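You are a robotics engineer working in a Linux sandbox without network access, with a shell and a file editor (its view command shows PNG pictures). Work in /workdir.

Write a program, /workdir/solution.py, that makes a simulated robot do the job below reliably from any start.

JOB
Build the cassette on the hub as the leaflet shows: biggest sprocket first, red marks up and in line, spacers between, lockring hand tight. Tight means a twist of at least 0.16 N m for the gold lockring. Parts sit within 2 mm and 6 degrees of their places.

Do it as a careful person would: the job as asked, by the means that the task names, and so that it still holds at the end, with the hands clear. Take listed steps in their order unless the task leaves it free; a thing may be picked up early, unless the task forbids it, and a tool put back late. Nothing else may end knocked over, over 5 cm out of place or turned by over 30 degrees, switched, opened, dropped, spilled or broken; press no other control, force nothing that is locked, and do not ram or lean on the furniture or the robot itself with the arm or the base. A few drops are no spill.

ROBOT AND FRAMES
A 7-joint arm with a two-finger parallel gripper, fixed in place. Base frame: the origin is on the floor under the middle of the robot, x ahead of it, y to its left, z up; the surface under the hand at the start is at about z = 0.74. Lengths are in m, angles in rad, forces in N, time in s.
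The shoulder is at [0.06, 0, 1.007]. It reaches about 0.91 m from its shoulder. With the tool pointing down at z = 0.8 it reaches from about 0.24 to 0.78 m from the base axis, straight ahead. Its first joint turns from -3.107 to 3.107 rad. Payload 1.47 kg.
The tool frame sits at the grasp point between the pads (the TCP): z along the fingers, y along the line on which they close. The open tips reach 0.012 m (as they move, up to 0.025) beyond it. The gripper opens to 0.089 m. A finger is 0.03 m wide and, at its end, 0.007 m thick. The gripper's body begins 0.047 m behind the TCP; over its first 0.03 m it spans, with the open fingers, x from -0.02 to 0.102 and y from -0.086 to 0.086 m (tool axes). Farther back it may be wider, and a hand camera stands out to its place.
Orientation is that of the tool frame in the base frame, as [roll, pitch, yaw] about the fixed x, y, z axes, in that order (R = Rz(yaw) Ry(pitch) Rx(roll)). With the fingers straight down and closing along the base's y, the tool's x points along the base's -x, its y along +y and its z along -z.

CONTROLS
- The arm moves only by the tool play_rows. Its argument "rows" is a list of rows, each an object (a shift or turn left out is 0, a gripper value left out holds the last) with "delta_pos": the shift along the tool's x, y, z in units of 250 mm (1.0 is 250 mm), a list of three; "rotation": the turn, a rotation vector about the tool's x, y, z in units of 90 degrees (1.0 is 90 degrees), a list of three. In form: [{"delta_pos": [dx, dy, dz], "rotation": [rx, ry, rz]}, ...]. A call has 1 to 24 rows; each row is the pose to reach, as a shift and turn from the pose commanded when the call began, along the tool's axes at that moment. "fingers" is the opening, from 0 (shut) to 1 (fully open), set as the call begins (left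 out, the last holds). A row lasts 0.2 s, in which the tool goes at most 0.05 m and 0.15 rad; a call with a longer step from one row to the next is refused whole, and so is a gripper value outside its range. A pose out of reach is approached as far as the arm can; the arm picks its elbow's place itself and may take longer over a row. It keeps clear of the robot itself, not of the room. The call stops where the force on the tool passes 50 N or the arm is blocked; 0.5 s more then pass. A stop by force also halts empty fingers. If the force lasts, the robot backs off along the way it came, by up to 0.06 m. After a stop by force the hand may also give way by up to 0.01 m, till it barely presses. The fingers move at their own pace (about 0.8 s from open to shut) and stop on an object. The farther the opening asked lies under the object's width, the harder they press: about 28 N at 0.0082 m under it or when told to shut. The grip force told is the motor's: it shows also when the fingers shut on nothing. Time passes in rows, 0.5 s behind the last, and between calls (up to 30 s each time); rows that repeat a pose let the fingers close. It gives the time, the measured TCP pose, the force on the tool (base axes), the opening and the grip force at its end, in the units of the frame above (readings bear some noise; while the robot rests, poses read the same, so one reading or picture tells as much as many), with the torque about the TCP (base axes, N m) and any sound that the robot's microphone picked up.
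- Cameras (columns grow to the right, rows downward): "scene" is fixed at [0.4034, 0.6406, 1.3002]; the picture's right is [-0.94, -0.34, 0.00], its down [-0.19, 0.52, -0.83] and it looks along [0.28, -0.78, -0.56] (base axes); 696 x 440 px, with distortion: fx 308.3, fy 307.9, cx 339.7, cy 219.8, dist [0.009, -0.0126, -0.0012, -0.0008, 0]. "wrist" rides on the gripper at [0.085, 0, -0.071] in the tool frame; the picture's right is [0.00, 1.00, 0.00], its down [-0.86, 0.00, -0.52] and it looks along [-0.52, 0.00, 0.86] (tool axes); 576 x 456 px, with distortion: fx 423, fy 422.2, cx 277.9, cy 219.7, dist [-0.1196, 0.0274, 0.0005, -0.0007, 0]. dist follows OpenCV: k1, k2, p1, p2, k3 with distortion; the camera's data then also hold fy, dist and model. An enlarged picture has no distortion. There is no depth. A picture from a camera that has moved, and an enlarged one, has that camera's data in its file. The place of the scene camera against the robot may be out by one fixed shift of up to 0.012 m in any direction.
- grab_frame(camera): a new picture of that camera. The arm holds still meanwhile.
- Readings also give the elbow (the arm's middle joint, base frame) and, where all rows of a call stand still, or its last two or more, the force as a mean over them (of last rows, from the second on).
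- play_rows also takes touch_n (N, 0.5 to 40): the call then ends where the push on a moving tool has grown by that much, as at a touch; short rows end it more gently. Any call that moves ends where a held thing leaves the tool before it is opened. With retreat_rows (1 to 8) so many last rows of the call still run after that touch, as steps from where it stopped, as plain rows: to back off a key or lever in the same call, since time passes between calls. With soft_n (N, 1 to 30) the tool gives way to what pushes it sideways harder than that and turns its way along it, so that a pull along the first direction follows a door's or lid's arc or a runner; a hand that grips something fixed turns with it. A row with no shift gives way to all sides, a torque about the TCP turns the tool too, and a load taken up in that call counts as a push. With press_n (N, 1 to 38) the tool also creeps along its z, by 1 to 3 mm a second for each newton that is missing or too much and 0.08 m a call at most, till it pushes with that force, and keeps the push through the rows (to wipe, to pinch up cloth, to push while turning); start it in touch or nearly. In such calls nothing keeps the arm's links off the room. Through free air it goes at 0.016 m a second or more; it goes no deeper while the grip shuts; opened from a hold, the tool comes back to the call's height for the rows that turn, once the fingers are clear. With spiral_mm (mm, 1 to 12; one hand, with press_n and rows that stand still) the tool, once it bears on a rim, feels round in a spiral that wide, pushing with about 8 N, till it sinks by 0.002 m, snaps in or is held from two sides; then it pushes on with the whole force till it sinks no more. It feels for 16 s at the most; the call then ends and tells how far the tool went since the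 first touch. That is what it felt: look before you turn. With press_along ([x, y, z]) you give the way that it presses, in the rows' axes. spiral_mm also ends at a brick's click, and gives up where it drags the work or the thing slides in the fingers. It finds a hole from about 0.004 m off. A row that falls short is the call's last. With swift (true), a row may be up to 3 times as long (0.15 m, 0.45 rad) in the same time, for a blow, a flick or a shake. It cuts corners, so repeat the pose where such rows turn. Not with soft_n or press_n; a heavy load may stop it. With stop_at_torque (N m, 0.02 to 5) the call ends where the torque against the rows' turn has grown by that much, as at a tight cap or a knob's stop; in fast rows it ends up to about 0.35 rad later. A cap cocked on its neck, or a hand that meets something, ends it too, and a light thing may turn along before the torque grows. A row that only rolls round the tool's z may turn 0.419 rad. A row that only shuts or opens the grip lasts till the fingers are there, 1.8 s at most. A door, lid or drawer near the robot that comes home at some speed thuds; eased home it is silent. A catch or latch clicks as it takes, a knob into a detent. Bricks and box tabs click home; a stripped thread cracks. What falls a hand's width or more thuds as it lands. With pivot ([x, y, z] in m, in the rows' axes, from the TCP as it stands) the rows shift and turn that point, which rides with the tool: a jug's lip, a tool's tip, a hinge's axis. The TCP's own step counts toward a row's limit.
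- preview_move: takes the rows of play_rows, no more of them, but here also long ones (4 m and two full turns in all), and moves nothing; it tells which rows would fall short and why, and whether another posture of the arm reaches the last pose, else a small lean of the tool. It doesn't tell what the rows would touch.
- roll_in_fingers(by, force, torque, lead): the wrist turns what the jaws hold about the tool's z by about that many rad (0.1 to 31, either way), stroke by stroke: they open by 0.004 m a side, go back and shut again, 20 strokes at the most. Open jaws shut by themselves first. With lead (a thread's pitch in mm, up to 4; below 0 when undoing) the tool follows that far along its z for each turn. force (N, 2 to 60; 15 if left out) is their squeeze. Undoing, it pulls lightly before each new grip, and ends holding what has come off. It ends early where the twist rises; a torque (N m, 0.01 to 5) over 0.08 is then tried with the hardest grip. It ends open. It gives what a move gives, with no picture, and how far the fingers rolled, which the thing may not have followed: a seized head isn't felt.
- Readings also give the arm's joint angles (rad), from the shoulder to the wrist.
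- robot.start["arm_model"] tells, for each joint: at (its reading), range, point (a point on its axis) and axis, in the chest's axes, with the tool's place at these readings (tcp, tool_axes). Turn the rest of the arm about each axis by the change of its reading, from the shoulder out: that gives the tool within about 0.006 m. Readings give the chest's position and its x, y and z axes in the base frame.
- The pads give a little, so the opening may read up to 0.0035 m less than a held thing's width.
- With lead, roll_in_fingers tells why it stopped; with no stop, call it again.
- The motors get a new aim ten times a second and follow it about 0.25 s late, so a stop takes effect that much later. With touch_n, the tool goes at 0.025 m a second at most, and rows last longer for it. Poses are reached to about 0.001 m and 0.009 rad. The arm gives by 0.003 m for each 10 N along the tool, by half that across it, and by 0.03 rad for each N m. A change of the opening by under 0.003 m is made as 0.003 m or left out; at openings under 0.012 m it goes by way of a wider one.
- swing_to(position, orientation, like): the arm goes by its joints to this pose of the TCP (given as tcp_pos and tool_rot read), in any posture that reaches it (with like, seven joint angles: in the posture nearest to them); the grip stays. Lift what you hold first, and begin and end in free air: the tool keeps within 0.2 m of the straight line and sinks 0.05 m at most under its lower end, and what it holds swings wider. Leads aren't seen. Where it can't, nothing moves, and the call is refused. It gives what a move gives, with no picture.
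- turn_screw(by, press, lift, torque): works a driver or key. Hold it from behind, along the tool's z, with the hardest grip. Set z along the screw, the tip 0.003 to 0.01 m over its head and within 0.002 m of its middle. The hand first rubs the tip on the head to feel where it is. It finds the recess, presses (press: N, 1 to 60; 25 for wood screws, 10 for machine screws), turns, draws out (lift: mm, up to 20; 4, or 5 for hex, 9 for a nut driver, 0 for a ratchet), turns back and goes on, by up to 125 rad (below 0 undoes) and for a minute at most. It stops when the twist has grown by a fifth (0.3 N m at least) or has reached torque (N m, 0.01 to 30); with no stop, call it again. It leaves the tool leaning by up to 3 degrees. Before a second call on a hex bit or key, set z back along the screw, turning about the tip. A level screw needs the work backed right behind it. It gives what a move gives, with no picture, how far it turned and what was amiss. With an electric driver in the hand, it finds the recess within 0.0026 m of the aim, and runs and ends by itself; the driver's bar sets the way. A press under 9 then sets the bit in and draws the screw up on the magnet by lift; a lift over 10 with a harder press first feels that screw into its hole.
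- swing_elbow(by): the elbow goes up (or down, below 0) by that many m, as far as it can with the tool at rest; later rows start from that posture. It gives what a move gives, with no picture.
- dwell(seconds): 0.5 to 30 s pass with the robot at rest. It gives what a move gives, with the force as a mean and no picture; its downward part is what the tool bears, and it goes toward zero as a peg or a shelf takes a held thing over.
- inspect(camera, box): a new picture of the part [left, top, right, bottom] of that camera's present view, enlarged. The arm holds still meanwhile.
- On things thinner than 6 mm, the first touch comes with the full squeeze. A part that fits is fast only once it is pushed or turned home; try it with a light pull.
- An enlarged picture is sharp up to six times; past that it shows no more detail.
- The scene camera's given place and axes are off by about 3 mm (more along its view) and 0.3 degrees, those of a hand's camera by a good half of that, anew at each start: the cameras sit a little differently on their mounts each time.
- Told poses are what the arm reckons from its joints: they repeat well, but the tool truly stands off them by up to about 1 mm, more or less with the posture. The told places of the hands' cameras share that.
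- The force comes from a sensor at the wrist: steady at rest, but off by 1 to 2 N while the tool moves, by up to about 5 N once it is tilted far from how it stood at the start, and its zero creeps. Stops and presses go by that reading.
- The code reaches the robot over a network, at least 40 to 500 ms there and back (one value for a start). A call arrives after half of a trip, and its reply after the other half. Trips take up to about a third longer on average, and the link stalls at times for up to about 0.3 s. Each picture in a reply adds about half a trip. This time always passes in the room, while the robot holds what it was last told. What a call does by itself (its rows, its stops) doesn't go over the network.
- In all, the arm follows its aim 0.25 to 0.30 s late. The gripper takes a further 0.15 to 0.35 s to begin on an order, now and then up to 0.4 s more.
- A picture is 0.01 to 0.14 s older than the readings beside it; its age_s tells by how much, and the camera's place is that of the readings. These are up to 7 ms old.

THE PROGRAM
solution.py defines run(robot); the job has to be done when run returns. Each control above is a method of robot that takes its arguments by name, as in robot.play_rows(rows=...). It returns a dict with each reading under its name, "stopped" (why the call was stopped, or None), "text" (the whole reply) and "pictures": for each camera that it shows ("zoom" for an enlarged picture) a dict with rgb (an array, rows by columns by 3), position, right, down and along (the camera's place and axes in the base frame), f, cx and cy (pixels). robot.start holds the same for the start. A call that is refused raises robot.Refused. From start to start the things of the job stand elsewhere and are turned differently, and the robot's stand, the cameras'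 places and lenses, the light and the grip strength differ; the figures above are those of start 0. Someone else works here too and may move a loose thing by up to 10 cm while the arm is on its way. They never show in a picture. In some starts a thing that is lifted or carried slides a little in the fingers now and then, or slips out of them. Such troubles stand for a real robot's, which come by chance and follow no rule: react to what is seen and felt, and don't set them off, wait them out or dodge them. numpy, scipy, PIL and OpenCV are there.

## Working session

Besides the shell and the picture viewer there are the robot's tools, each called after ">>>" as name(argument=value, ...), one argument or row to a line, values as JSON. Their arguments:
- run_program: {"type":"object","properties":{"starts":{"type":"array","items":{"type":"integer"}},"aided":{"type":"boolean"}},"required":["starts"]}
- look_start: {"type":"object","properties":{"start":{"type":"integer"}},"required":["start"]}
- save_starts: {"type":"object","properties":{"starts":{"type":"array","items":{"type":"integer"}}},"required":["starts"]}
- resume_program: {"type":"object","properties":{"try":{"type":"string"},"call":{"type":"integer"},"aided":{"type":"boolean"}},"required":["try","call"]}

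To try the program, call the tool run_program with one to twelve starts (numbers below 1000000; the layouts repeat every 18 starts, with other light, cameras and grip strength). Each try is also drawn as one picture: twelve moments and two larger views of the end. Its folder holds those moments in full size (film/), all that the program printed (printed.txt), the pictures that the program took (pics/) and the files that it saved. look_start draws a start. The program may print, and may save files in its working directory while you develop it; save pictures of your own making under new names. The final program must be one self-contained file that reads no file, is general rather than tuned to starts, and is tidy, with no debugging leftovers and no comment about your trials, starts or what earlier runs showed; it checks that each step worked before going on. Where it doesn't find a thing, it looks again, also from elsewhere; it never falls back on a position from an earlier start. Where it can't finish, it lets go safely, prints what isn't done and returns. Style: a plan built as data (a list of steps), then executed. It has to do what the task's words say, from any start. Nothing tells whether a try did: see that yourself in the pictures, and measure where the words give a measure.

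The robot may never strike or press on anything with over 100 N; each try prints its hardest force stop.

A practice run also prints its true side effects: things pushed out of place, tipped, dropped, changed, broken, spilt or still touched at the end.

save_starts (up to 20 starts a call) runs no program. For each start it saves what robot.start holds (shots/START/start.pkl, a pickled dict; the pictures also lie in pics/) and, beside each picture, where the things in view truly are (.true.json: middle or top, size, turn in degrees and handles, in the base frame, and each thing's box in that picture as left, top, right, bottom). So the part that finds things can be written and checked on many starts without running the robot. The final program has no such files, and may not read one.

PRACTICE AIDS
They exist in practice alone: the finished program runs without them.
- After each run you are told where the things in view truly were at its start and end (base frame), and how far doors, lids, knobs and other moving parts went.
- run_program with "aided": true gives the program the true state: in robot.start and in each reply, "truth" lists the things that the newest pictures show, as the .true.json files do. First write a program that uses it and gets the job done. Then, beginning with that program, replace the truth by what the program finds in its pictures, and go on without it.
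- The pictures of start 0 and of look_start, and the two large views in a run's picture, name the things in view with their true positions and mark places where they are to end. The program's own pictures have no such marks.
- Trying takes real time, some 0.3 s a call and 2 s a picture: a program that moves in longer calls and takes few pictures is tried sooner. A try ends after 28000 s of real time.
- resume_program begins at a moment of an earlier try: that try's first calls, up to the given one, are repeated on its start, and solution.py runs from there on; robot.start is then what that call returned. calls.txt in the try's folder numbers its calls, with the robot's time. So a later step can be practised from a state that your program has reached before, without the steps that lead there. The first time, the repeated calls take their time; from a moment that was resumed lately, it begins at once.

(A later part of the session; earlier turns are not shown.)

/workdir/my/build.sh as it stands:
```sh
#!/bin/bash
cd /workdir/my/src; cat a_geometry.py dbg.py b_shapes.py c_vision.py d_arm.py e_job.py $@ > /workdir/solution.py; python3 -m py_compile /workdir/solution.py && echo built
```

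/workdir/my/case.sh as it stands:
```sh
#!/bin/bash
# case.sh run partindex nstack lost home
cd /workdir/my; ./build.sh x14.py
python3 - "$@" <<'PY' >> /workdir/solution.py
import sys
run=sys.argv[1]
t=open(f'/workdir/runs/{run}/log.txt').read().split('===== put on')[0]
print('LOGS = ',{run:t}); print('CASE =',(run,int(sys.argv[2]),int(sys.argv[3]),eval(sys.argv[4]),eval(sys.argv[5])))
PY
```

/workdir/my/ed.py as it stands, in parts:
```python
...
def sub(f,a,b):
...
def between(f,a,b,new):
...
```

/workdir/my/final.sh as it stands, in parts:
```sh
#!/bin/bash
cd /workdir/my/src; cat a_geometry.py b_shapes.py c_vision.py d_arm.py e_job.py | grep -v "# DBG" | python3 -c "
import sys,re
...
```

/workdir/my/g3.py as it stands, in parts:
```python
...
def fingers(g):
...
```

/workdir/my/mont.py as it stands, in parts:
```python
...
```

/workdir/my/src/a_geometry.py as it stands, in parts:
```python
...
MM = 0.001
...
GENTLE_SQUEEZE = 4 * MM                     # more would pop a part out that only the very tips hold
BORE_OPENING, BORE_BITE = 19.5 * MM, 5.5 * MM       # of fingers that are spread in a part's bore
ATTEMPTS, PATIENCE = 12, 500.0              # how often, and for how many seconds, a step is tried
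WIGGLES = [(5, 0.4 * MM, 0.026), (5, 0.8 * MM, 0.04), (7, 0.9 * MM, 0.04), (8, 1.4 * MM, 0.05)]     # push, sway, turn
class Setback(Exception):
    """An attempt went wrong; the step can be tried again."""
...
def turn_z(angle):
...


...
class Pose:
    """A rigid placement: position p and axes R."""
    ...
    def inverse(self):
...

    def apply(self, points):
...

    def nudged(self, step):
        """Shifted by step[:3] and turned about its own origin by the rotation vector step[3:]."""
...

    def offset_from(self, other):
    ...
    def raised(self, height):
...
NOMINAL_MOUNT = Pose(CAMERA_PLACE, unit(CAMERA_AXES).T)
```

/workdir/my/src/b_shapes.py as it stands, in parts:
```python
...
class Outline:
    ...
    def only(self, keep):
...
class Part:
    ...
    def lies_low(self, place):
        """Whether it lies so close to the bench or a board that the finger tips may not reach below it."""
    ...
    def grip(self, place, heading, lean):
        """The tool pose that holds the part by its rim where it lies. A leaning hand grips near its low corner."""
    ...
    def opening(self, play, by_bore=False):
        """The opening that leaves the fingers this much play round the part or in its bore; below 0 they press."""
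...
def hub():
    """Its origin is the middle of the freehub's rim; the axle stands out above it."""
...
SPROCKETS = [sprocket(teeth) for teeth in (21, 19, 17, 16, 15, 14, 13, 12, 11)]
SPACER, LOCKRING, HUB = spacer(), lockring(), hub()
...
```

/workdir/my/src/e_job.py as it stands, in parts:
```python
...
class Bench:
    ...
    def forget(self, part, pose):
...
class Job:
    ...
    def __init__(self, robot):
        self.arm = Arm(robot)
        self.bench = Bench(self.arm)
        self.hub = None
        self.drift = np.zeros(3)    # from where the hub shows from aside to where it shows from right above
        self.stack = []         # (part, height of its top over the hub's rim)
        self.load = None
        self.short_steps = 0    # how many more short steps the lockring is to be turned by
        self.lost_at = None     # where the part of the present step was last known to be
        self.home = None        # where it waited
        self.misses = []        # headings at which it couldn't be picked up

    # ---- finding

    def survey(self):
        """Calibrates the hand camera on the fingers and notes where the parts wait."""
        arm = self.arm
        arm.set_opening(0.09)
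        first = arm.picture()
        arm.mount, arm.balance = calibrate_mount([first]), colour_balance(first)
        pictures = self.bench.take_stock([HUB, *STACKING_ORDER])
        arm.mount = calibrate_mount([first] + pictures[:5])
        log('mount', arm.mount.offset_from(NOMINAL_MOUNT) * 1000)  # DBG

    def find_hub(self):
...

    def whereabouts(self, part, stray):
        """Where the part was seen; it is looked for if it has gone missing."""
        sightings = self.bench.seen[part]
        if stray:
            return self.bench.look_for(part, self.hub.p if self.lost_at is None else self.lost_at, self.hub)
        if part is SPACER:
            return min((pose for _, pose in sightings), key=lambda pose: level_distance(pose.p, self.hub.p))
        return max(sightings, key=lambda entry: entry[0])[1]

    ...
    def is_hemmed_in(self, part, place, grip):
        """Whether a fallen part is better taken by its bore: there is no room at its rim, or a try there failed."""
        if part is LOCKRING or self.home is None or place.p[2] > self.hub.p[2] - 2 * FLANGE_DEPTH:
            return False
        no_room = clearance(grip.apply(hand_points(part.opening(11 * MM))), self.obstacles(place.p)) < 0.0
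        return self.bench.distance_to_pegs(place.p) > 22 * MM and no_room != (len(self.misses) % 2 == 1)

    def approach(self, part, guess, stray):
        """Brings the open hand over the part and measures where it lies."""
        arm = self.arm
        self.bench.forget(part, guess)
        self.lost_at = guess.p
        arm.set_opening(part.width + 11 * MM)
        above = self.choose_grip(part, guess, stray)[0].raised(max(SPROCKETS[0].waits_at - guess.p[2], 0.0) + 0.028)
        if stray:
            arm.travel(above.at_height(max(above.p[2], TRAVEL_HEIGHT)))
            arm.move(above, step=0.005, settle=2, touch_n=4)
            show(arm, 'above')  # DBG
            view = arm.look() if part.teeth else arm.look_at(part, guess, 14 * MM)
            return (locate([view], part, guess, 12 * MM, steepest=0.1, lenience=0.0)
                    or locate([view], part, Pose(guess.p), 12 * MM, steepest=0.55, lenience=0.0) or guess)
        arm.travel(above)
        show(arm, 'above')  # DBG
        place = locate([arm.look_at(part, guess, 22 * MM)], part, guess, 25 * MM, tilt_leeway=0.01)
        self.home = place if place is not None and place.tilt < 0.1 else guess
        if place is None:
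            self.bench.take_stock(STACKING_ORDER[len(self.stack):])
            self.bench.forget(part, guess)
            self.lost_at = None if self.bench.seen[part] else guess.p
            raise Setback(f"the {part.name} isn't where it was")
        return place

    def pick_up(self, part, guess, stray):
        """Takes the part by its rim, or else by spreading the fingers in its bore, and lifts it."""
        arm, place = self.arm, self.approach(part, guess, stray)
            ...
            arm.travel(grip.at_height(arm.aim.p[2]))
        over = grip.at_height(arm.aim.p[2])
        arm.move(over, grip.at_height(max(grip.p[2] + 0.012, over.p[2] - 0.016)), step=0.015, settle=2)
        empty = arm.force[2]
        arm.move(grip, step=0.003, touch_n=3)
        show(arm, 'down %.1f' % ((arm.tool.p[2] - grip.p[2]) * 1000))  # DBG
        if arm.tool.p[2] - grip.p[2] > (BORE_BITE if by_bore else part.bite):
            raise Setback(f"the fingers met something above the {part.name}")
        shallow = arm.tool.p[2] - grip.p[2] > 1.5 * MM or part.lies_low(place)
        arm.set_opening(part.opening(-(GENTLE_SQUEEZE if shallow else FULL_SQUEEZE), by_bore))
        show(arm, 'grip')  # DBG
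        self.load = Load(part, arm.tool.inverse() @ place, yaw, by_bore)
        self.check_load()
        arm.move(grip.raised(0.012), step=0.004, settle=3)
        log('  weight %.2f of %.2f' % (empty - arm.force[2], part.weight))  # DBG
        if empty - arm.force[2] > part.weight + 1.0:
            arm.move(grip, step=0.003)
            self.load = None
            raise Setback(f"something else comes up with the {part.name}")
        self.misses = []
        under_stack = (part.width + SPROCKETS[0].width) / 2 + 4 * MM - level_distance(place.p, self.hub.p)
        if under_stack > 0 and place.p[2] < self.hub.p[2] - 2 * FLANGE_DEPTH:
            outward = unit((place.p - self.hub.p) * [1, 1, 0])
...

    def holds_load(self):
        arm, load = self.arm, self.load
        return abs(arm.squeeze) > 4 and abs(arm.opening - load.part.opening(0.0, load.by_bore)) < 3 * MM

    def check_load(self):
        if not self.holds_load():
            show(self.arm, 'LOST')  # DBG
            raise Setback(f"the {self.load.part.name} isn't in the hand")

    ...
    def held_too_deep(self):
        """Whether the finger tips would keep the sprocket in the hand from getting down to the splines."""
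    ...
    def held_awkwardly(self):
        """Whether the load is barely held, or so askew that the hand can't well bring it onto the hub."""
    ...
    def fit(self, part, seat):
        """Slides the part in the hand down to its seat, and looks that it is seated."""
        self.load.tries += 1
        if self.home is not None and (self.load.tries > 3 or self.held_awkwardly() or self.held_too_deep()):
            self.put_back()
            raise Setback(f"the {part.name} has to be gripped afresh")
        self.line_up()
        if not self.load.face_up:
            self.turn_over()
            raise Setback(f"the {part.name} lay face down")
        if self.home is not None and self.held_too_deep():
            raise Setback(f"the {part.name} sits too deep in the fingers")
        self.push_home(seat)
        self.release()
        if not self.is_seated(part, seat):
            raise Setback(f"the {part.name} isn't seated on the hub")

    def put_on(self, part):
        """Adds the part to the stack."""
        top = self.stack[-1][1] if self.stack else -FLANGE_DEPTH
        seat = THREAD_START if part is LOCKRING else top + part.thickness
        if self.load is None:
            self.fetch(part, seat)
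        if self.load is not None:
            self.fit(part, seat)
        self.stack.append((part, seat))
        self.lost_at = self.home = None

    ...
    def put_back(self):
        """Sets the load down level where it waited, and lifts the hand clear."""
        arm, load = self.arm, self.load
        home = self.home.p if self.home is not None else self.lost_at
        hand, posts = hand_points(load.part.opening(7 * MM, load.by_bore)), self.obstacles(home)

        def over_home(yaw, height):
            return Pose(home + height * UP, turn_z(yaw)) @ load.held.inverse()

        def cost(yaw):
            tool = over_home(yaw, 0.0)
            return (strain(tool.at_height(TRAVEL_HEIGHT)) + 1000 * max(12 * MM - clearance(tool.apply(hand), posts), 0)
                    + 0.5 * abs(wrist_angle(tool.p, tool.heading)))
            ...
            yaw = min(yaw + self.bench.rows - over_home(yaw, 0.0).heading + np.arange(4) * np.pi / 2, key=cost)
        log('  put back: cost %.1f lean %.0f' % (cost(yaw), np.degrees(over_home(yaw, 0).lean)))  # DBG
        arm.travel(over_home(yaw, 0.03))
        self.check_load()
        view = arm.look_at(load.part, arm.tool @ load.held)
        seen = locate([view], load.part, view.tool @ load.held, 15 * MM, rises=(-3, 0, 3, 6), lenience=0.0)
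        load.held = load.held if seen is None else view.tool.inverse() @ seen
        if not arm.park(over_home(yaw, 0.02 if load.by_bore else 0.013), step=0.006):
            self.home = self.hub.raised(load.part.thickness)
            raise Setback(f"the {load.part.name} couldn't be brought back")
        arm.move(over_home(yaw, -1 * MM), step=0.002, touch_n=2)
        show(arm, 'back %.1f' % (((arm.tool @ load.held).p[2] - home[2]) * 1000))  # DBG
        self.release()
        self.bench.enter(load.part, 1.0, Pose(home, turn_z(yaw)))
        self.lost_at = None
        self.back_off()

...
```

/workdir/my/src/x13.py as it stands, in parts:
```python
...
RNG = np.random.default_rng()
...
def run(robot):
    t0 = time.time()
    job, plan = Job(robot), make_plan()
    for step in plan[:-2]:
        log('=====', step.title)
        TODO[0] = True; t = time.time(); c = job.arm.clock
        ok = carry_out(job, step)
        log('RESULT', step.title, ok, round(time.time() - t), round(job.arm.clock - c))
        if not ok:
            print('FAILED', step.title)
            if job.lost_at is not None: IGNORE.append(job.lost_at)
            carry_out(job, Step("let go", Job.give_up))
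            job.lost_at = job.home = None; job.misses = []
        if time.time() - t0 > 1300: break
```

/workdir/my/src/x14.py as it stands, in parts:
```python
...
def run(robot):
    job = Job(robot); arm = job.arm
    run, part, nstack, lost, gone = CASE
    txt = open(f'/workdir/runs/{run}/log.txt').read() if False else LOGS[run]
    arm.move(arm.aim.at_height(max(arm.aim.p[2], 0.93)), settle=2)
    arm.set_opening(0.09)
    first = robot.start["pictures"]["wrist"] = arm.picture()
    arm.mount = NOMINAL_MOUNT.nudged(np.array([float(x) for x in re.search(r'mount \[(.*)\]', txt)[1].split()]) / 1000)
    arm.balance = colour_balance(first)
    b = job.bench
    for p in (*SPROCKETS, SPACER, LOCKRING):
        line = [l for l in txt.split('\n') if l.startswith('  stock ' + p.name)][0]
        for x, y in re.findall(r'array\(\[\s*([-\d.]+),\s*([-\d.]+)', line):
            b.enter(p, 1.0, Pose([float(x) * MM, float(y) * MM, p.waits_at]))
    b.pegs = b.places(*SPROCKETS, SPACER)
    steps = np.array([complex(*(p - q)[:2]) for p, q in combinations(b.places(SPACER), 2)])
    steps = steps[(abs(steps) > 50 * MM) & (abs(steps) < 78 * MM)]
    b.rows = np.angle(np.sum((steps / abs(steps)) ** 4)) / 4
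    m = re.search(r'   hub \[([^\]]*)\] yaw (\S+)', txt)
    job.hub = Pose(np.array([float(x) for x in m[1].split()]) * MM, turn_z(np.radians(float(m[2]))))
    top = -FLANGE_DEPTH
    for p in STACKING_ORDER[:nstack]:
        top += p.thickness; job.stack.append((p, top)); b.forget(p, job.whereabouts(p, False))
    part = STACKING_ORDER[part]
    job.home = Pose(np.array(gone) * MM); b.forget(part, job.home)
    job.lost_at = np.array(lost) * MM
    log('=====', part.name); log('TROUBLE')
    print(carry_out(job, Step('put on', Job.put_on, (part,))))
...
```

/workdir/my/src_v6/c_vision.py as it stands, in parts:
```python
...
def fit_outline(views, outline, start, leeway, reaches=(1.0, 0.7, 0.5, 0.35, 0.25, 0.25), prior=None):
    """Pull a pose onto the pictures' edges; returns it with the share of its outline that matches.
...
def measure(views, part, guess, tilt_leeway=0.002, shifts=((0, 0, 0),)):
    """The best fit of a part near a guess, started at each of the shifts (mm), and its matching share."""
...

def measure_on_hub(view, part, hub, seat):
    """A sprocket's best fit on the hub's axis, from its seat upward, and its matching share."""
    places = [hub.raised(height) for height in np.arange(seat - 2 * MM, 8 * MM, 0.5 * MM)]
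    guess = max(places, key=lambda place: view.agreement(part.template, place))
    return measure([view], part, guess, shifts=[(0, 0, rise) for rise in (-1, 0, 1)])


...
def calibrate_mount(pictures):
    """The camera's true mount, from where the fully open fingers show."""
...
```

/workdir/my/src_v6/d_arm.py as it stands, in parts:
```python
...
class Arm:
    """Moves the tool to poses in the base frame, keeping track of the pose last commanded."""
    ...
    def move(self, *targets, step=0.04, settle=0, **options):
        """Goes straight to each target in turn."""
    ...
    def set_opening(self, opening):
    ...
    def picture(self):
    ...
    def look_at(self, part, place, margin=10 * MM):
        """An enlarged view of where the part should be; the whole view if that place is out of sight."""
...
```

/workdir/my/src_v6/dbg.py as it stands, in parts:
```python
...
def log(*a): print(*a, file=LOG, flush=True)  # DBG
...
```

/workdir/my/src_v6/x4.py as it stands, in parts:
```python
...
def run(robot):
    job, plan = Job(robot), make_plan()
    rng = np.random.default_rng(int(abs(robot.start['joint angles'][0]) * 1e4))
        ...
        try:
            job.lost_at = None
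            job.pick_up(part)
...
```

>>> resume_program(
  try="068_start4020",
  call=109,
)

```text
start 4020: the program ran to its end; ended at 338 s after 41 calls; force stops 0; side effects: none; picture: runs/071_start4020/film.png
truly, at the start (base frame, m): twenty-one tooth sprocket middle [0.281, 0.3, 0.777], turned -62.0 degrees; blue spacer middle [0.501, 0.056, 0.771], turned -38.0 degrees; nineteen tooth sprocket middle [0.357, 0.215, 0.777], turned -60.0 degrees; blue spacer middle [0.552, 0.016, 0.771], turned -38.0 degrees; seventeen tooth sprocket middle [0.427, 0.141, 0.777], turned -24.0 degrees; blue spacer middle [0.602, -0.024, 0.771], turned -38.0 degrees; sixteen tooth sprocket middle [0.36, 0.379, 0.777], turned -74.0 degrees; blue spacer middle [0.541, 0.106, 0.771], turned -38.0 degrees; fifteen tooth sprocket middle [0.422, 0.301, 0.777], turned -39.0 degrees; blue spacer middle [0.591, 0.066, 0.771], turned -38.0 degrees; fourteen tooth sprocket middle [0.489, 0.223, 0.777], turned -30.0 degrees; blue spacer middle [0.641, 0.026, 0.771], turned -38.0 degrees; thirteen tooth sprocket middle [0.433, 0.439, 0.777], turned -68.0 degrees; blue spacer middle [0.581, 0.156, 0.771], turned -38.0 degrees; twelve tooth sprocket middle [0.494, 0.365, 0.777], turned -77.0 degrees; blue spacer middle [0.631, 0.116, 0.771], turned -38.0 degrees
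truly, at the end (base frame, m): twenty-one tooth sprocket middle [0.702, 0.221, 0.825], turned -45.0 degrees; blue spacer middle [0.501, 0.056, 0.771], turned -38.0 degrees; nineteen tooth sprocket middle [0.357, 0.215, 0.777], turned -60.0 degrees; blue spacer middle [0.552, 0.016, 0.771], turned -38.0 degrees; seventeen tooth sprocket middle [0.427, 0.141, 0.777], turned -24.0 degrees; blue spacer middle [0.602, -0.024, 0.771], turned -38.0 degrees; sixteen tooth sprocket middle [0.36, 0.379, 0.777], turned -74.0 degrees; blue spacer middle [0.541, 0.106, 0.771], turned -38.0 degrees; fifteen tooth sprocket middle [0.422, 0.301, 0.777], turned -39.0 degrees; blue spacer middle [0.599, 0.059, 0.765], turned -29.0 degrees; fourteen tooth sprocket middle [0.488, 0.223, 0.777], turned -32.0 degrees; blue spacer middle [0.642, 0.024, 0.771], turned -30.0 degrees; thirteen tooth sprocket middle [0.433, 0.439, 0.777], turned -68.0 degrees; blue spacer middle [0.581, 0.156, 0.771], turned -38.0 degrees; twelve tooth sprocket middle [0.494, 0.365, 0.777], turned -77.0 degrees; blue spacer middle [0.639, 0.055, 0.764], turned 38.0 degrees
20 (0.0203, 0.1) 0.0203 0.1 [ 0.7  0.5 -0.3]
21 (0.0213, 0.1) 0.0213 0.0 [ 0.6  0.3 -0.4]
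22 (0.0221, 0.0) 0.0221 0.0 [ 0.9  0.6 -0.5]
23 (0.0231, 0.1) 0.0231 0.1 [ 0.5  0.5 -0.1]
24 (0.0247, 0.2) 0.0247 0.1 [0.7 0.2 0. ]
25 (0.0255, 0.1) 0.0255 0.1 [0.6 0.4 0.1]
26 (0.0265, 0.1) 0.0265 0.1 [ 0.4  0.6 -0.1]
27.5 (0.0283, 0.1) 0.0289 0.0 [0.6 0.7 0. ]
```

```bash
cd /workdir/runs; rm /tmp/m1.png; python3 /workdir/my/mont.py /tmp/m1.png 4 0.5 $(ls $(ls -d * | tail -1)/pics/*zoom.png | tail -8)
```

```text
(no output)
```

View /tmp/m1.png

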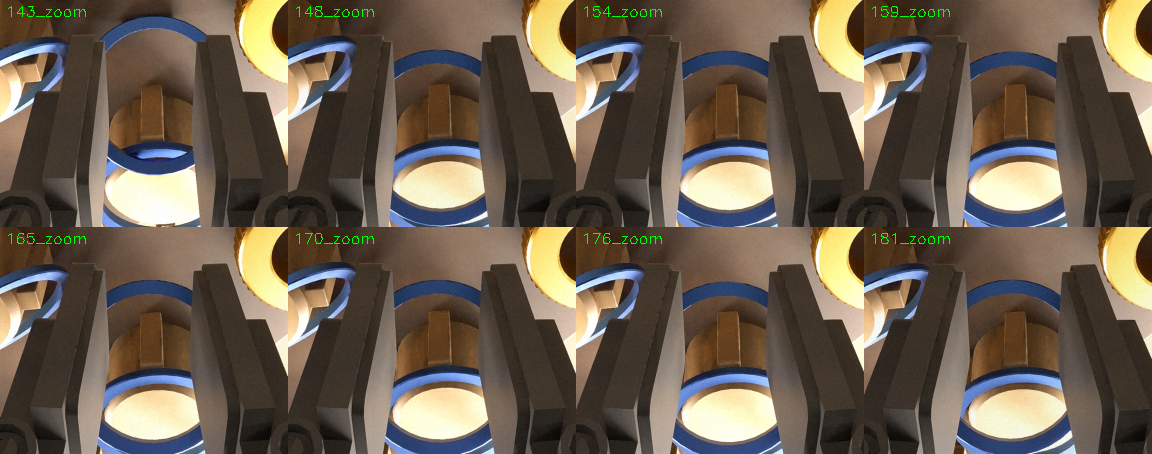

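```bash
cd /workdir/my; python3 - <<'PY'
from ed import *
sub('a_geometry.py','''BORE_OPENING, BORE_BITE = 19.5 * MM, 5.5 * MM       # of fingers that are spread in a part's bore''','''BORE_OPENING, BORE_BITE = 20 * MM, 5.5 * MM         # of fingers that are spread in a part's bore''')
sub('e_job.py','''        shallow = arm.tool.p[2] - grip.p[2] > 1.5 * MM or part.lies_low(place)
''','''        shallow = by_bore or arm.tool.p[2] - grip.p[2] > 1.5 * MM or part.lies_low(place)
''')
between('e_job.py','''    def holds_load(self):''','''    def check_load''','''    def holds_load(self):
        """The gripper's readings tell; but not of fingers that are spread in a bore, so that hold is looked at."""
        arm, load = self.arm, self.load
        if load.by_bore:
            return shows_between_fingers(arm.look_at(load.part, arm.tool @ load.held), load.part, load.held)
        return arm.squeeze > 4 and abs(arm.opening - load.part.width) < 3 * MM

''')
sub('e_job.py','''        self.misses = []
        under_stack''','''        self.check_load()
        self.misses = []
        under_stack''')
sub('c_vision.py','''def measure_on_hub(view''','''def shows_between_fingers(view, part, held):
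    """Whether a part shows at about this pose in the tool frame, through the gap between nearly shut fingers."""
    visible = part.outline.only(abs(held.apply(part.outline.points)[:, 1]) < 8 * MM)
    _, share = fit_outline([view], visible, view.tool @ held, [2 * MM] * 3 + [0.05] * 3,
                           reaches=(2, 1.5, 1, 0.7, 0.5, 0.35, 0.25))
    log('   between %.2f' % share, _.offset_from(view.tool @ held) * 1000)  # DBG
    return share > 0.45


def measure_on_hub(view''')
PY
./case.sh 067_start4021 2 2 "[696,217,747]" "[456.05,229.79,777.42]"
```

```text
built
```

>>> resume_program(
  try="067_start4021",
  call=163,
)

```text
start 4021: the program ran to its end; ended at 458 s after 85 calls; force stops 0; side effects: none; picture: runs/072_start4021/film.png
truly, at the start (base frame, m): twenty-one tooth sprocket middle [0.378, 0.313, 0.777], turned -62.0 degrees; blue spacer middle [0.584, 0.062, 0.771], turned -39.0 degrees; nineteen tooth sprocket middle [0.456, 0.23, 0.777], turned -59.0 degrees; blue spacer middle [0.633, 0.021, 0.771], turned -39.0 degrees; seventeen tooth sprocket middle [0.527, 0.156, 0.777], turned -23.0 degrees; blue spacer middle [0.683, -0.019, 0.771], turned -39.0 degrees; sixteen tooth sprocket middle [0.456, 0.394, 0.777], turned -74.0 degrees; blue spacer middle [0.624, 0.112, 0.771], turned -39.0 degrees; fifteen tooth sprocket middle [0.52, 0.316, 0.777], turned -38.0 degrees; blue spacer middle [0.674, 0.071, 0.771], turned -39.0 degrees; fourteen tooth sprocket middle [0.588, 0.24, 0.777], turned -29.0 degrees; blue spacer middle [0.723, 0.03, 0.771], turned -39.0 degrees; thirteen tooth sprocket middle [0.528, 0.455, 0.777], turned -67.0 degrees; blue spacer middle [0.665, 0.161, 0.771], turned -39.0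 degrees; twelve tooth sprocket middle [0.59, 0.381, 0.777], turned -76.0 degrees; blue spacer middle [0.714, 0.121, 0.771], turned -39.0 degrees
truly, at the end (base frame, m): 
Trying to put on: the fingers met something above the 19-tooth sprocket
Trying to put on: the 19-tooth sprocket isn't in the hand
Trying to put on: it slipped out of the fingers
True
```

```bash
cd /workdir/runs; grep -v "note: \['mean\|share 0.00" $(ls -d * | tail -1)/log.txt | sed 's/err \[[^]]*\]//; s/ T \[[^]]*\]//; s/shift.*//' | cut -c1-150 | head -70
```

```text
===== 19-tooth sprocket
TROUBLE
  looking at [664. 160. 771.] 289.3
   locate 19-tooth sprocket [695.69 217.95 747.62] yaw -97.5 tilt [-2.78 -3.34] share 0.89 True 
  grip: cost 23.7 wrists -16 19 lean 38 gap 3.7 hublean 34 slant 0.8
  above t 299.1 p [693.1 215.7 819.8]  F [1.8, -1.0, -0.9] w 0.0887 g 0.0 q [0.5  0.07]
   locate 19-tooth sprocket [695.96 217.41 747.08] yaw -97.4 tilt [-5.27 -5.55] share 0.99 True 
  grip: cost 27.2 wrists -16 18 lean 38 gap 2.8 hublean 30 slant 1.0
   note: ["stopped in row 14: the force on the tool changed by as much as was asked; the commanded pose now lies on the row's line, as far along as th
  down 6.4 t 305.1 p [693.1 215.7 768.6]  F [1.7, -1.1, -0.7] w 0.0887 g 0.6 q [0.37 0.09]
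TROUBLE the fingers met something above the 19-tooth sprocket
  looking at [664. 160. 771.] 318.0
   locate 19-tooth sprocket [695.77 217.81 746.54] yaw -97.6 tilt [-2.44 -2.61] share 0.79 True 
  grip: cost 35.5 wrists -7 28 lean 38 gap 3.0 hublean 35 slant 0.9
  above t 328.7 p [698.5 219.3 820.6]  F [1.5, -0.8, -0.9] w 0.0887 g 0.1 q [0.27 0.53]
   locate 19-tooth sprocket [695.97 217.2  747.01] yaw -97.4 tilt [-5.19 -5.4 ] share 0.99 True 
  grip: cost 37.7 wrists -16 18 lean 38 gap 2.8 hublean 31 slant 1.0
  grip: cost 0 wrists -11 0 lean 38 gap BORE
  down -0.2 t 338.6 p [692.9 215.6 770.5]  F [1.9, -0.8, -1.0] w 0.0087 g 0.0 q [0.2  0.44]
  grip t 339.8 p [692.9 215.7 770.6]  F [1.9, -0.8, -1.1] w 0.0251 g 0.0 q [0.2  0.44]
   between 0.93 [ -0.48  -0.04   0.26  -3.52 -23.48   5.94]
  weight 0.50 of 0.72
   between 0.70 [  0.73  -0.33  -1.36  -4.59 -17.74 -34.85]
  awkward? strain 0.0 lean 31 roll 2 overhang -0.6
  put back: cost 0.0 lean 31
   unwinding [-1.71, -0.147, 2.066, 2.615, -1.007, -0.169, 0.939]
   between 0.15 [ 0.36 -0.72 -0.23  0.53 -4.68 -0.57]
  LOST t 356.5 p [455.4 230.4 831. ]  F [1.2, -0.8, -0.6] w 0.0248 g 0.1 q [0.4  1.42]
TROUBLE the 19-tooth sprocket isn't in the hand
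   between 0.14 [ 0.35 -0.72 -0.3   0.86 -3.67 -3.39]
  looking at [457.  230.  776.5] 367.1
   locate 19-tooth sprocket [456.54 229.43 749.17] yaw 75.9 tilt [-0.1  -0.09] share 0.20 False 
   locate 19-tooth sprocket [456.54 229.43 749.17] yaw 75.9 tilt [-0.1  -0.09] share 0.20 False 
   locate 19-tooth sprocket [543.88 208.52 778.56] yaw -85.8 tilt [-0.2   0.16] share 0.95 True 
  grip: cost 4.8 wrists -43 1 lean 16 gap 8.1 hublean 16 slant 0.2
  above t 406.3 p [544.4 210.1 819.7]  F [0.5, -0.6, -0.5] w 0.0887 g 0.1 q [ 0.62 -0.82]
   locate 19-tooth sprocket [544.   208.07 779.17] yaw -85.8 tilt [ 0.07 -0.1 ] share 0.96 True 
  grip: cost 4.6 wrists -43 1 lean 16 gap 8.8 hublean 16 slant 0.1
  down -0.1 t 410.2 p [544.3 209.5 792.8]  F [0.0, -0.7, -0.7] w 0.0887 g 0.0 q [ 0.6  -0.77]
  grip t 411.7 p [544.2 209.5 792.6]  F [0.1, -0.7, -0.6] w 0.0787 g 25.7 q [ 0.6  -0.77]
  weight 0.60 of 0.72
  awkward? strain 0.0 lean 16 roll 0 overhang 6.6
   note: ['stopped in row 5: the held thing left the tool; the commanded pose is now the measured one']
  SLIPPED t 415.3 p [576.9 207.6 911.5]  F [0.5, -1.0, -0.8] w 0.0667 g 0.0 q [ 0.68 -0.64]
TROUBLE it slipped out of the fingers
  looking at [588.  239.  776.5] 423.2
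   locate 19-tooth sprocket [540.21 210.45 779.37] yaw -87.1 tilt [ 0.18 -0.28] share 0.94 True 
  grip: cost 4.9 wrists -41 0 lean 16 gap 8.2 hublean 16 slant 0.2
  above t 434.0 p [541.  211.6 820.6]  F [0.3, -0.8, -0.8] w 0.0887 g 0.2 q [-0.04 -1.12]
   locate 19-tooth sprocket [539.98 210.02 779.37] yaw -87.1 tilt [ 0.09 -0.1 ] share 0.97 True 
  grip: cost 4.6 wrists -41 1 lean 16 gap 8.7 hublean 16 slant 0.1
  down 0.0 t 438.2 p [540.7 211.3 793.1]  F [0.3, -0.9, -0.8] w 0.0887 g 0.0 q [-0.01 -1.17]
  grip t 439.4 p [540.6 211.3 793.1]  F [0.3, -0.8, -0.7] w 0.0787 g 26.3 q [-0.01 -1.17]
  weight 0.70 of 0.72
  awkward? strain 0.0 lean 16 roll -0 overhang 6.2
  sight t 444.6 p [710.4 202.4 900.9]  F [0.3, -1.1, -0.5] w 0.0787 g 25.6 q [-0.24 -0.1 ]
   hub [772.05 220.57 859.13] yaw -134.9 tilt [ 0.01 -0.02] share 0.91 moved [ 0.24 -0.05 -0.13]
   locate 19-tooth sprocket [709.07 202.13 887.01] yaw -134.8 tilt [0.36 0.11] share 0.92 True 
  over t 447.6 p [773.2 220.8 889.8]  F [0.4, -1.1, -0.6] w 0.0787 g 25.7 q [-0.21 -0.08]
   locate 19-tooth sprocket [771.75 220.46 875.7 ] yaw -134.7 tilt [ 0.19 -0.21] share 0.89 True 
   drift [ 0.12 -0.14  0.01] side [ 0.05 -0.16 -0.  ] share 0.73
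  hover t 449.8 p [773.  220.7 877.4]  F [0.3, -1.1, -0.5] w 0.0787 g 26.1 q [-0.21 -0.08]
  off axis [-0.54  0.04  4.31]
  insert -26.0 goal -27.5 seat -29.2 t 453.7 p [773.6 221.  847.1]  F [0.3, -1.5, -0.4] w 0.0787 g 25.5 q [-0.2  -0.09]
   hub [772.41 220.73 859.4 ] yaw -134.8 tilt [-0.01 -0.  ] share 0.72 moved [0.35 0.15 0.27]
  seat: -0.35 over, share 0.74 [-0.34  0.05  3.68]
```

```bash
cd /workdir/my; grep " 338.6 s" ../runs/072_start4021/calls.txt; cat > src/x15.py <<'PY'


def run(robot):
    arm = Arm(robot); robot.start["pictures"]["wrist"] = arm.picture()
    arm.mount = NOMINAL_MOUNT.nudged(np.array([-1.35, -0.46,  1.23,  1.24,  0.12,  0.9 ]) / 1000)
    part = SPROCKETS[1]
    place = Pose([0.69597, 0.2172, 0.74701], turn_z(np.radians(-97.4))).nudged(np.r_[0, 0, 0, np.radians([5.4, -5.19, 0])])
    low = arm.aim; held0 = arm.tool.inverse() @ place
    def see(tag):
        nonlocal held
        v = arm.look_at(part, arm.tool @ held)
        p, s = measure([v], part, v.tool @ held, 0.05, [(0, 0, 0), (0, 0, -2)])
        held = v.tool.inverse() @ p
        print(tag, 't', arm.clock, 'share %.2f' % s, (p.offset_from(v.tool @ held0) * 1000).round(1), arm.opening, arm.force[2])
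    for o in (22, 24, 26.5, 29, 32):
        held = held0
        try:
            arm.set_opening(o * MM); see(f'{o} gripped')
            arm.move(low.raised(0.010), step=0.004, settle=2); see('  lifted')
            arm.move(arm.aim, settle=20); see('  waited')
            arm.move(low, step=0.003, touch_n=3)
            arm.set_opening(12.5 * MM)
            arm.move(low, step=0.003, touch_n=3)
        except Setback as e: print(o, e)
PY
./build.sh x15.py
```

```text
195 338.6 s play_rows
built
```

>>> resume_program(
  try="072_start4021",
  call=195,
)

```text
start 4021: the program ran to its end; ended at 401 s after 46 calls; force stops 0; side effects: none; picture: runs/073_start4021/film.png
truly, at the start (base frame, m): twenty-one tooth sprocket middle [0.378, 0.313, 0.777], turned -62.0 degrees; blue spacer middle [0.584, 0.062, 0.771], turned -39.0 degrees; nineteen tooth sprocket middle [0.456, 0.23, 0.777], turned -59.0 degrees; blue spacer middle [0.633, 0.021, 0.771], turned -39.0 degrees; seventeen tooth sprocket middle [0.527, 0.156, 0.777], turned -23.0 degrees; blue spacer middle [0.683, -0.019, 0.771], turned -39.0 degrees; sixteen tooth sprocket middle [0.456, 0.394, 0.777], turned -74.0 degrees; blue spacer middle [0.624, 0.112, 0.771], turned -39.0 degrees; fifteen tooth sprocket middle [0.52, 0.316, 0.777], turned -38.0 degrees; blue spacer middle [0.674, 0.071, 0.771], turned -39.0 degrees; fourteen tooth sprocket middle [0.588, 0.24, 0.777], turned -29.0 degrees; blue spacer middle [0.723, 0.03, 0.771], turned -39.0 degrees; thirteen tooth sprocket middle [0.528, 0.455, 0.777], turned -67.0 degrees; blue spacer middle [0.665, 0.161, 0.771], turned -39.0 degrees; twelve tooth sprocket middle [0.59, 0.381, 0.777], turned -76.0 degrees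; blue spacer middle [0.714, 0.121, 0.771], turned -39.0 degrees
truly, at the end (base frame, m): twenty-one tooth sprocket middle [0.772, 0.221, 0.825], turned -45.0 degrees; blue spacer middle [0.582, 0.06, 0.771], turned -39.0 degrees; nineteen tooth sprocket middle [0.697, 0.22, 0.747], turned -7.0 degrees; blue spacer middle [0.632, 0.02, 0.771], turned -39.0 degrees; seventeen tooth sprocket middle [0.527, 0.156, 0.777], turned -23.0 degrees; blue spacer middle [0.682, -0.02, 0.771], turned -38.0 degrees; sixteen tooth sprocket middle [0.456, 0.394, 0.777], turned -74.0 degrees; blue spacer middle [0.622, 0.11, 0.771], turned -39.0 degrees; fifteen tooth sprocket middle [0.52, 0.316, 0.777], turned -38.0 degrees; blue spacer middle [0.672, 0.07, 0.771], turned -39.0 degrees; fourteen tooth sprocket middle [0.588, 0.24, 0.777], turned -29.0 degrees; blue spacer middle [0.722, 0.03, 0.771], turned -38.0 degrees; thirteen tooth sprocket middle [0.528, 0.455, 0.777], turned -67.0 degrees; twelve tooth sprocket middle [0.59, 0.381, 0.777], turned -76.0 degrees; blue spacer middle [0.773, 0.221, 0.827], turned -11.0 degrees; gold lockring middle [0.778, 0.072, 0.756], turned -148.0 degrees
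22 gripped t 339.9 share 0.65 [ -0.6   0.1  -0.2 -18.3 -30.2   0.6] 0.0229 -1.0
  lifted t 341.8 share 0.17 [ -0.1   0.4   0.    6.5 -30.8   7.5] 0.0229 -1.1
  waited t 346.9 share 0.18 [ -0.2   0.4   0.   14.6 -34.4   7.5] 0.0229 -0.9
24 gripped t 352.4 share 0.66 [  0.5   0.6   0.3 -35.5 -49.6 -11.2] 0.0251 -1.0
  lifted t 354.2 share 0.67 [  0.5   0.7   0.2 -37.6 -50.9 -12.1] 0.0251 -1.6
  waited t 359.3 share 0.67 [  0.4   0.8   0.2 -37.9 -51.6 -12.4] 0.0251 -1.7
26.5 gripped t 364.5 share 0.65 [  0.2   0.6   0.4 -27.2 -42.5 -14.5] 0.0273 -1.5
  lifted t 366.4 share 0.63 [  0.2   0.7   0.3 -29.9 -45.1 -15.7] 0.0273 -1.5
  waited t 371.4 share 0.64 [  0.2   0.8   0.3 -31.1 -45.6 -16. ] 0.0273 -1.4
29 gripped t 377.1 share 0.64 [  0.2  -0.2   0.2 -40.  -52.8 -18.1] 0.0307 -0.5
  lifted t 379.0 share 0.13 [  0.2  -0.4   0.3 -39.4 -56.9 -25.6] 0.0301 -1.0
  waited t 384.1 share 0.12 [  0.3  -0.    1.2 -36.6 -47.9 -33.3] 0.0301 -0.9
32 gripped t 389.7 share 0.62 [  0.2   2.    1.8 -42.7 -54.6 -19.8] 0.0335 -1.7
  lifted t 391.6 share 0.63 [  0.2   2.    1.8 -44.2 -55.8 -20. ] 0.0335 -1.5
  waited t 396.8 share 0.64 [  0.2   2.    1.8 -45.  -56.6 -20.1] 0.0335 -1.6
```

```bash
cd /workdir/my; python3 - <<'PY'
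from ed import *
between('c_vision.py','def shows_between_fingers','def measure_on_hub','''def seen_between_fingers(view, part, held):
    """A part's pose in the tool frame as it shows between nearly shut fingers; None if it isn't about where held."""
    visible = part.outline.only(abs(held.apply(part.outline.points)[:, 1]) < 8 * MM)
    pose, share = fit_outline([view], visible, view.tool @ held, [2 * MM] * 3 + [0.05] * 3,
                              reaches=(2, 1.5, 1, 0.7, 0.5, 0.35, 0.25))
    log('   between %.2f' % share, pose.offset_from(view.tool @ held) * 1000)  # DBG
    return view.tool.inverse() @ pose if share > 0.45 else None


''')
between('e_job.py','''    def holds_load(self):''','''    def check_load''','''    def holds_load(self):
        """The gripper's readings tell; but not of fingers that are spread in a bore, so that hold is looked at."""
        arm, load = self.arm, self.load
        if not load.by_bore:
            return arm.squeeze > 4 and abs(arm.opening - load.part.width) < 3 * MM
        seen = seen_between_fingers(arm.look_at(load.part, arm.tool @ load.held), load.part, load.held)
        load.held = seen or load.held
        return seen is not None

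''')
sub('e_job.py','''        self.home = None        # where it waited
        self.misses = []        # headings at which it couldn't be picked up
''','''        self.misses = []        # headings at which it couldn't be picked up
        self.homes = {}         # for each kind of part, the place that it was taken from
''')
sub('e_job.py','''        self.home = place if place is not None and place.tilt < 0.1 else guess
        if place is None:''','''        if place is None:''')
sub('e_job.py','''            raise Setback(f"the {part.name} isn't where it was")
        return place
''','''            raise Setback(f"the {part.name} isn't where it was")
        if place.tilt < 0.1 and abs(place.p[2] - part.waits_at) < 5 * MM:
            self.homes[part] = place.p
        return place
''')
sub('e_job.py','''        self.lost_at = guess.p
        arm.set_opening(part.width + 11 * MM)
''','''        self.lost_at = guess.p
        self.homes.setdefault(part, guess.p)
        arm.set_opening(part.opening(11 * MM))
''')
sub('e_job.py','''        arm.mount = calibrate_mount([first] + pictures[:5])
''','''        arm.mount = calibrate_mount([first] + pictures[:5])
        self.homes = {part: self.whereabouts(part).p for part in (*SPROCKETS, LOCKRING) if self.bench.seen[part]}
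''')
sub('e_job.py','def whereabouts(self, part, stray):','def whereabouts(self, part, stray=False):')
sub('e_job.py','if part is LOCKRING or self.home is None or place','if part is LOCKRING or place')
sub('e_job.py','''if self.home is not None and (self.load.tries > 3 or self.held_awkwardly() or self.held_too_deep()):''','''if self.load.tries > 3 or self.held_awkwardly() or self.held_too_deep():''')
sub('e_job.py','''if self.home is not None and self.held_too_deep():''','''if self.held_too_deep():''')
sub('e_job.py','''self.lost_at = self.home = None''','''self.lost_at, self.misses = None, []''')
sub('e_job.py','''        home = self.home.p if self.home is not None else self.lost_at
''','''        home = self.homes[load.part]
''')
sub('e_job.py','''self.home = self.hub.raised(load.part.thickness)''','''self.homes[load.part] = self.hub.raised(load.part.thickness).p''')
sub('a_geometry.py','12, 500.0','12, 700.0')
sub('x13.py','job.lost_at = job.home = None','job.lost_at = None')
sub('x13.py','TODO[0] = True;','TODO[0] = RNG.random() < (1 if "lockring" in step.title else 0.55);')
sub('x13.py','> 1300','> 2300')
sub('x14.py','job.home = Pose(np.array(gone) * MM); b.forget(part, job.home)','job.homes[part] = np.array(gone) * MM; b.forget(part, Pose(job.homes[part]))')
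PY
grep -n "\.home\b" src/e_job.py; sed -n '/def back_off/,/def withdraw/p' src/e_job.py
```

```text
    def back_off(self):
        """Lifts the hand clear, after giving the fingers some play unless it carries a part."""
        arm = self.arm
        if self.load is not None and not self.holds_load():
            self.lost_at, self.load = (arm.tool @ self.load.held).p, None
        elif self.load is None:
            arm.move(arm.aim.at_height(max(arm.aim.p[2], arm.tool.p[2])))
            arm.set_opening(arm.opening + 8 * MM if arm.opening > BORE_OPENING + 5 * MM else BORE_OPENING - 11 * MM)
        arm.move(arm.aim.at_height(max(arm.aim.p[2], TRAVEL_HEIGHT + 0.02)), step=0.01, settle=1)
        arm.catch_up()

    def withdraw(self):
```

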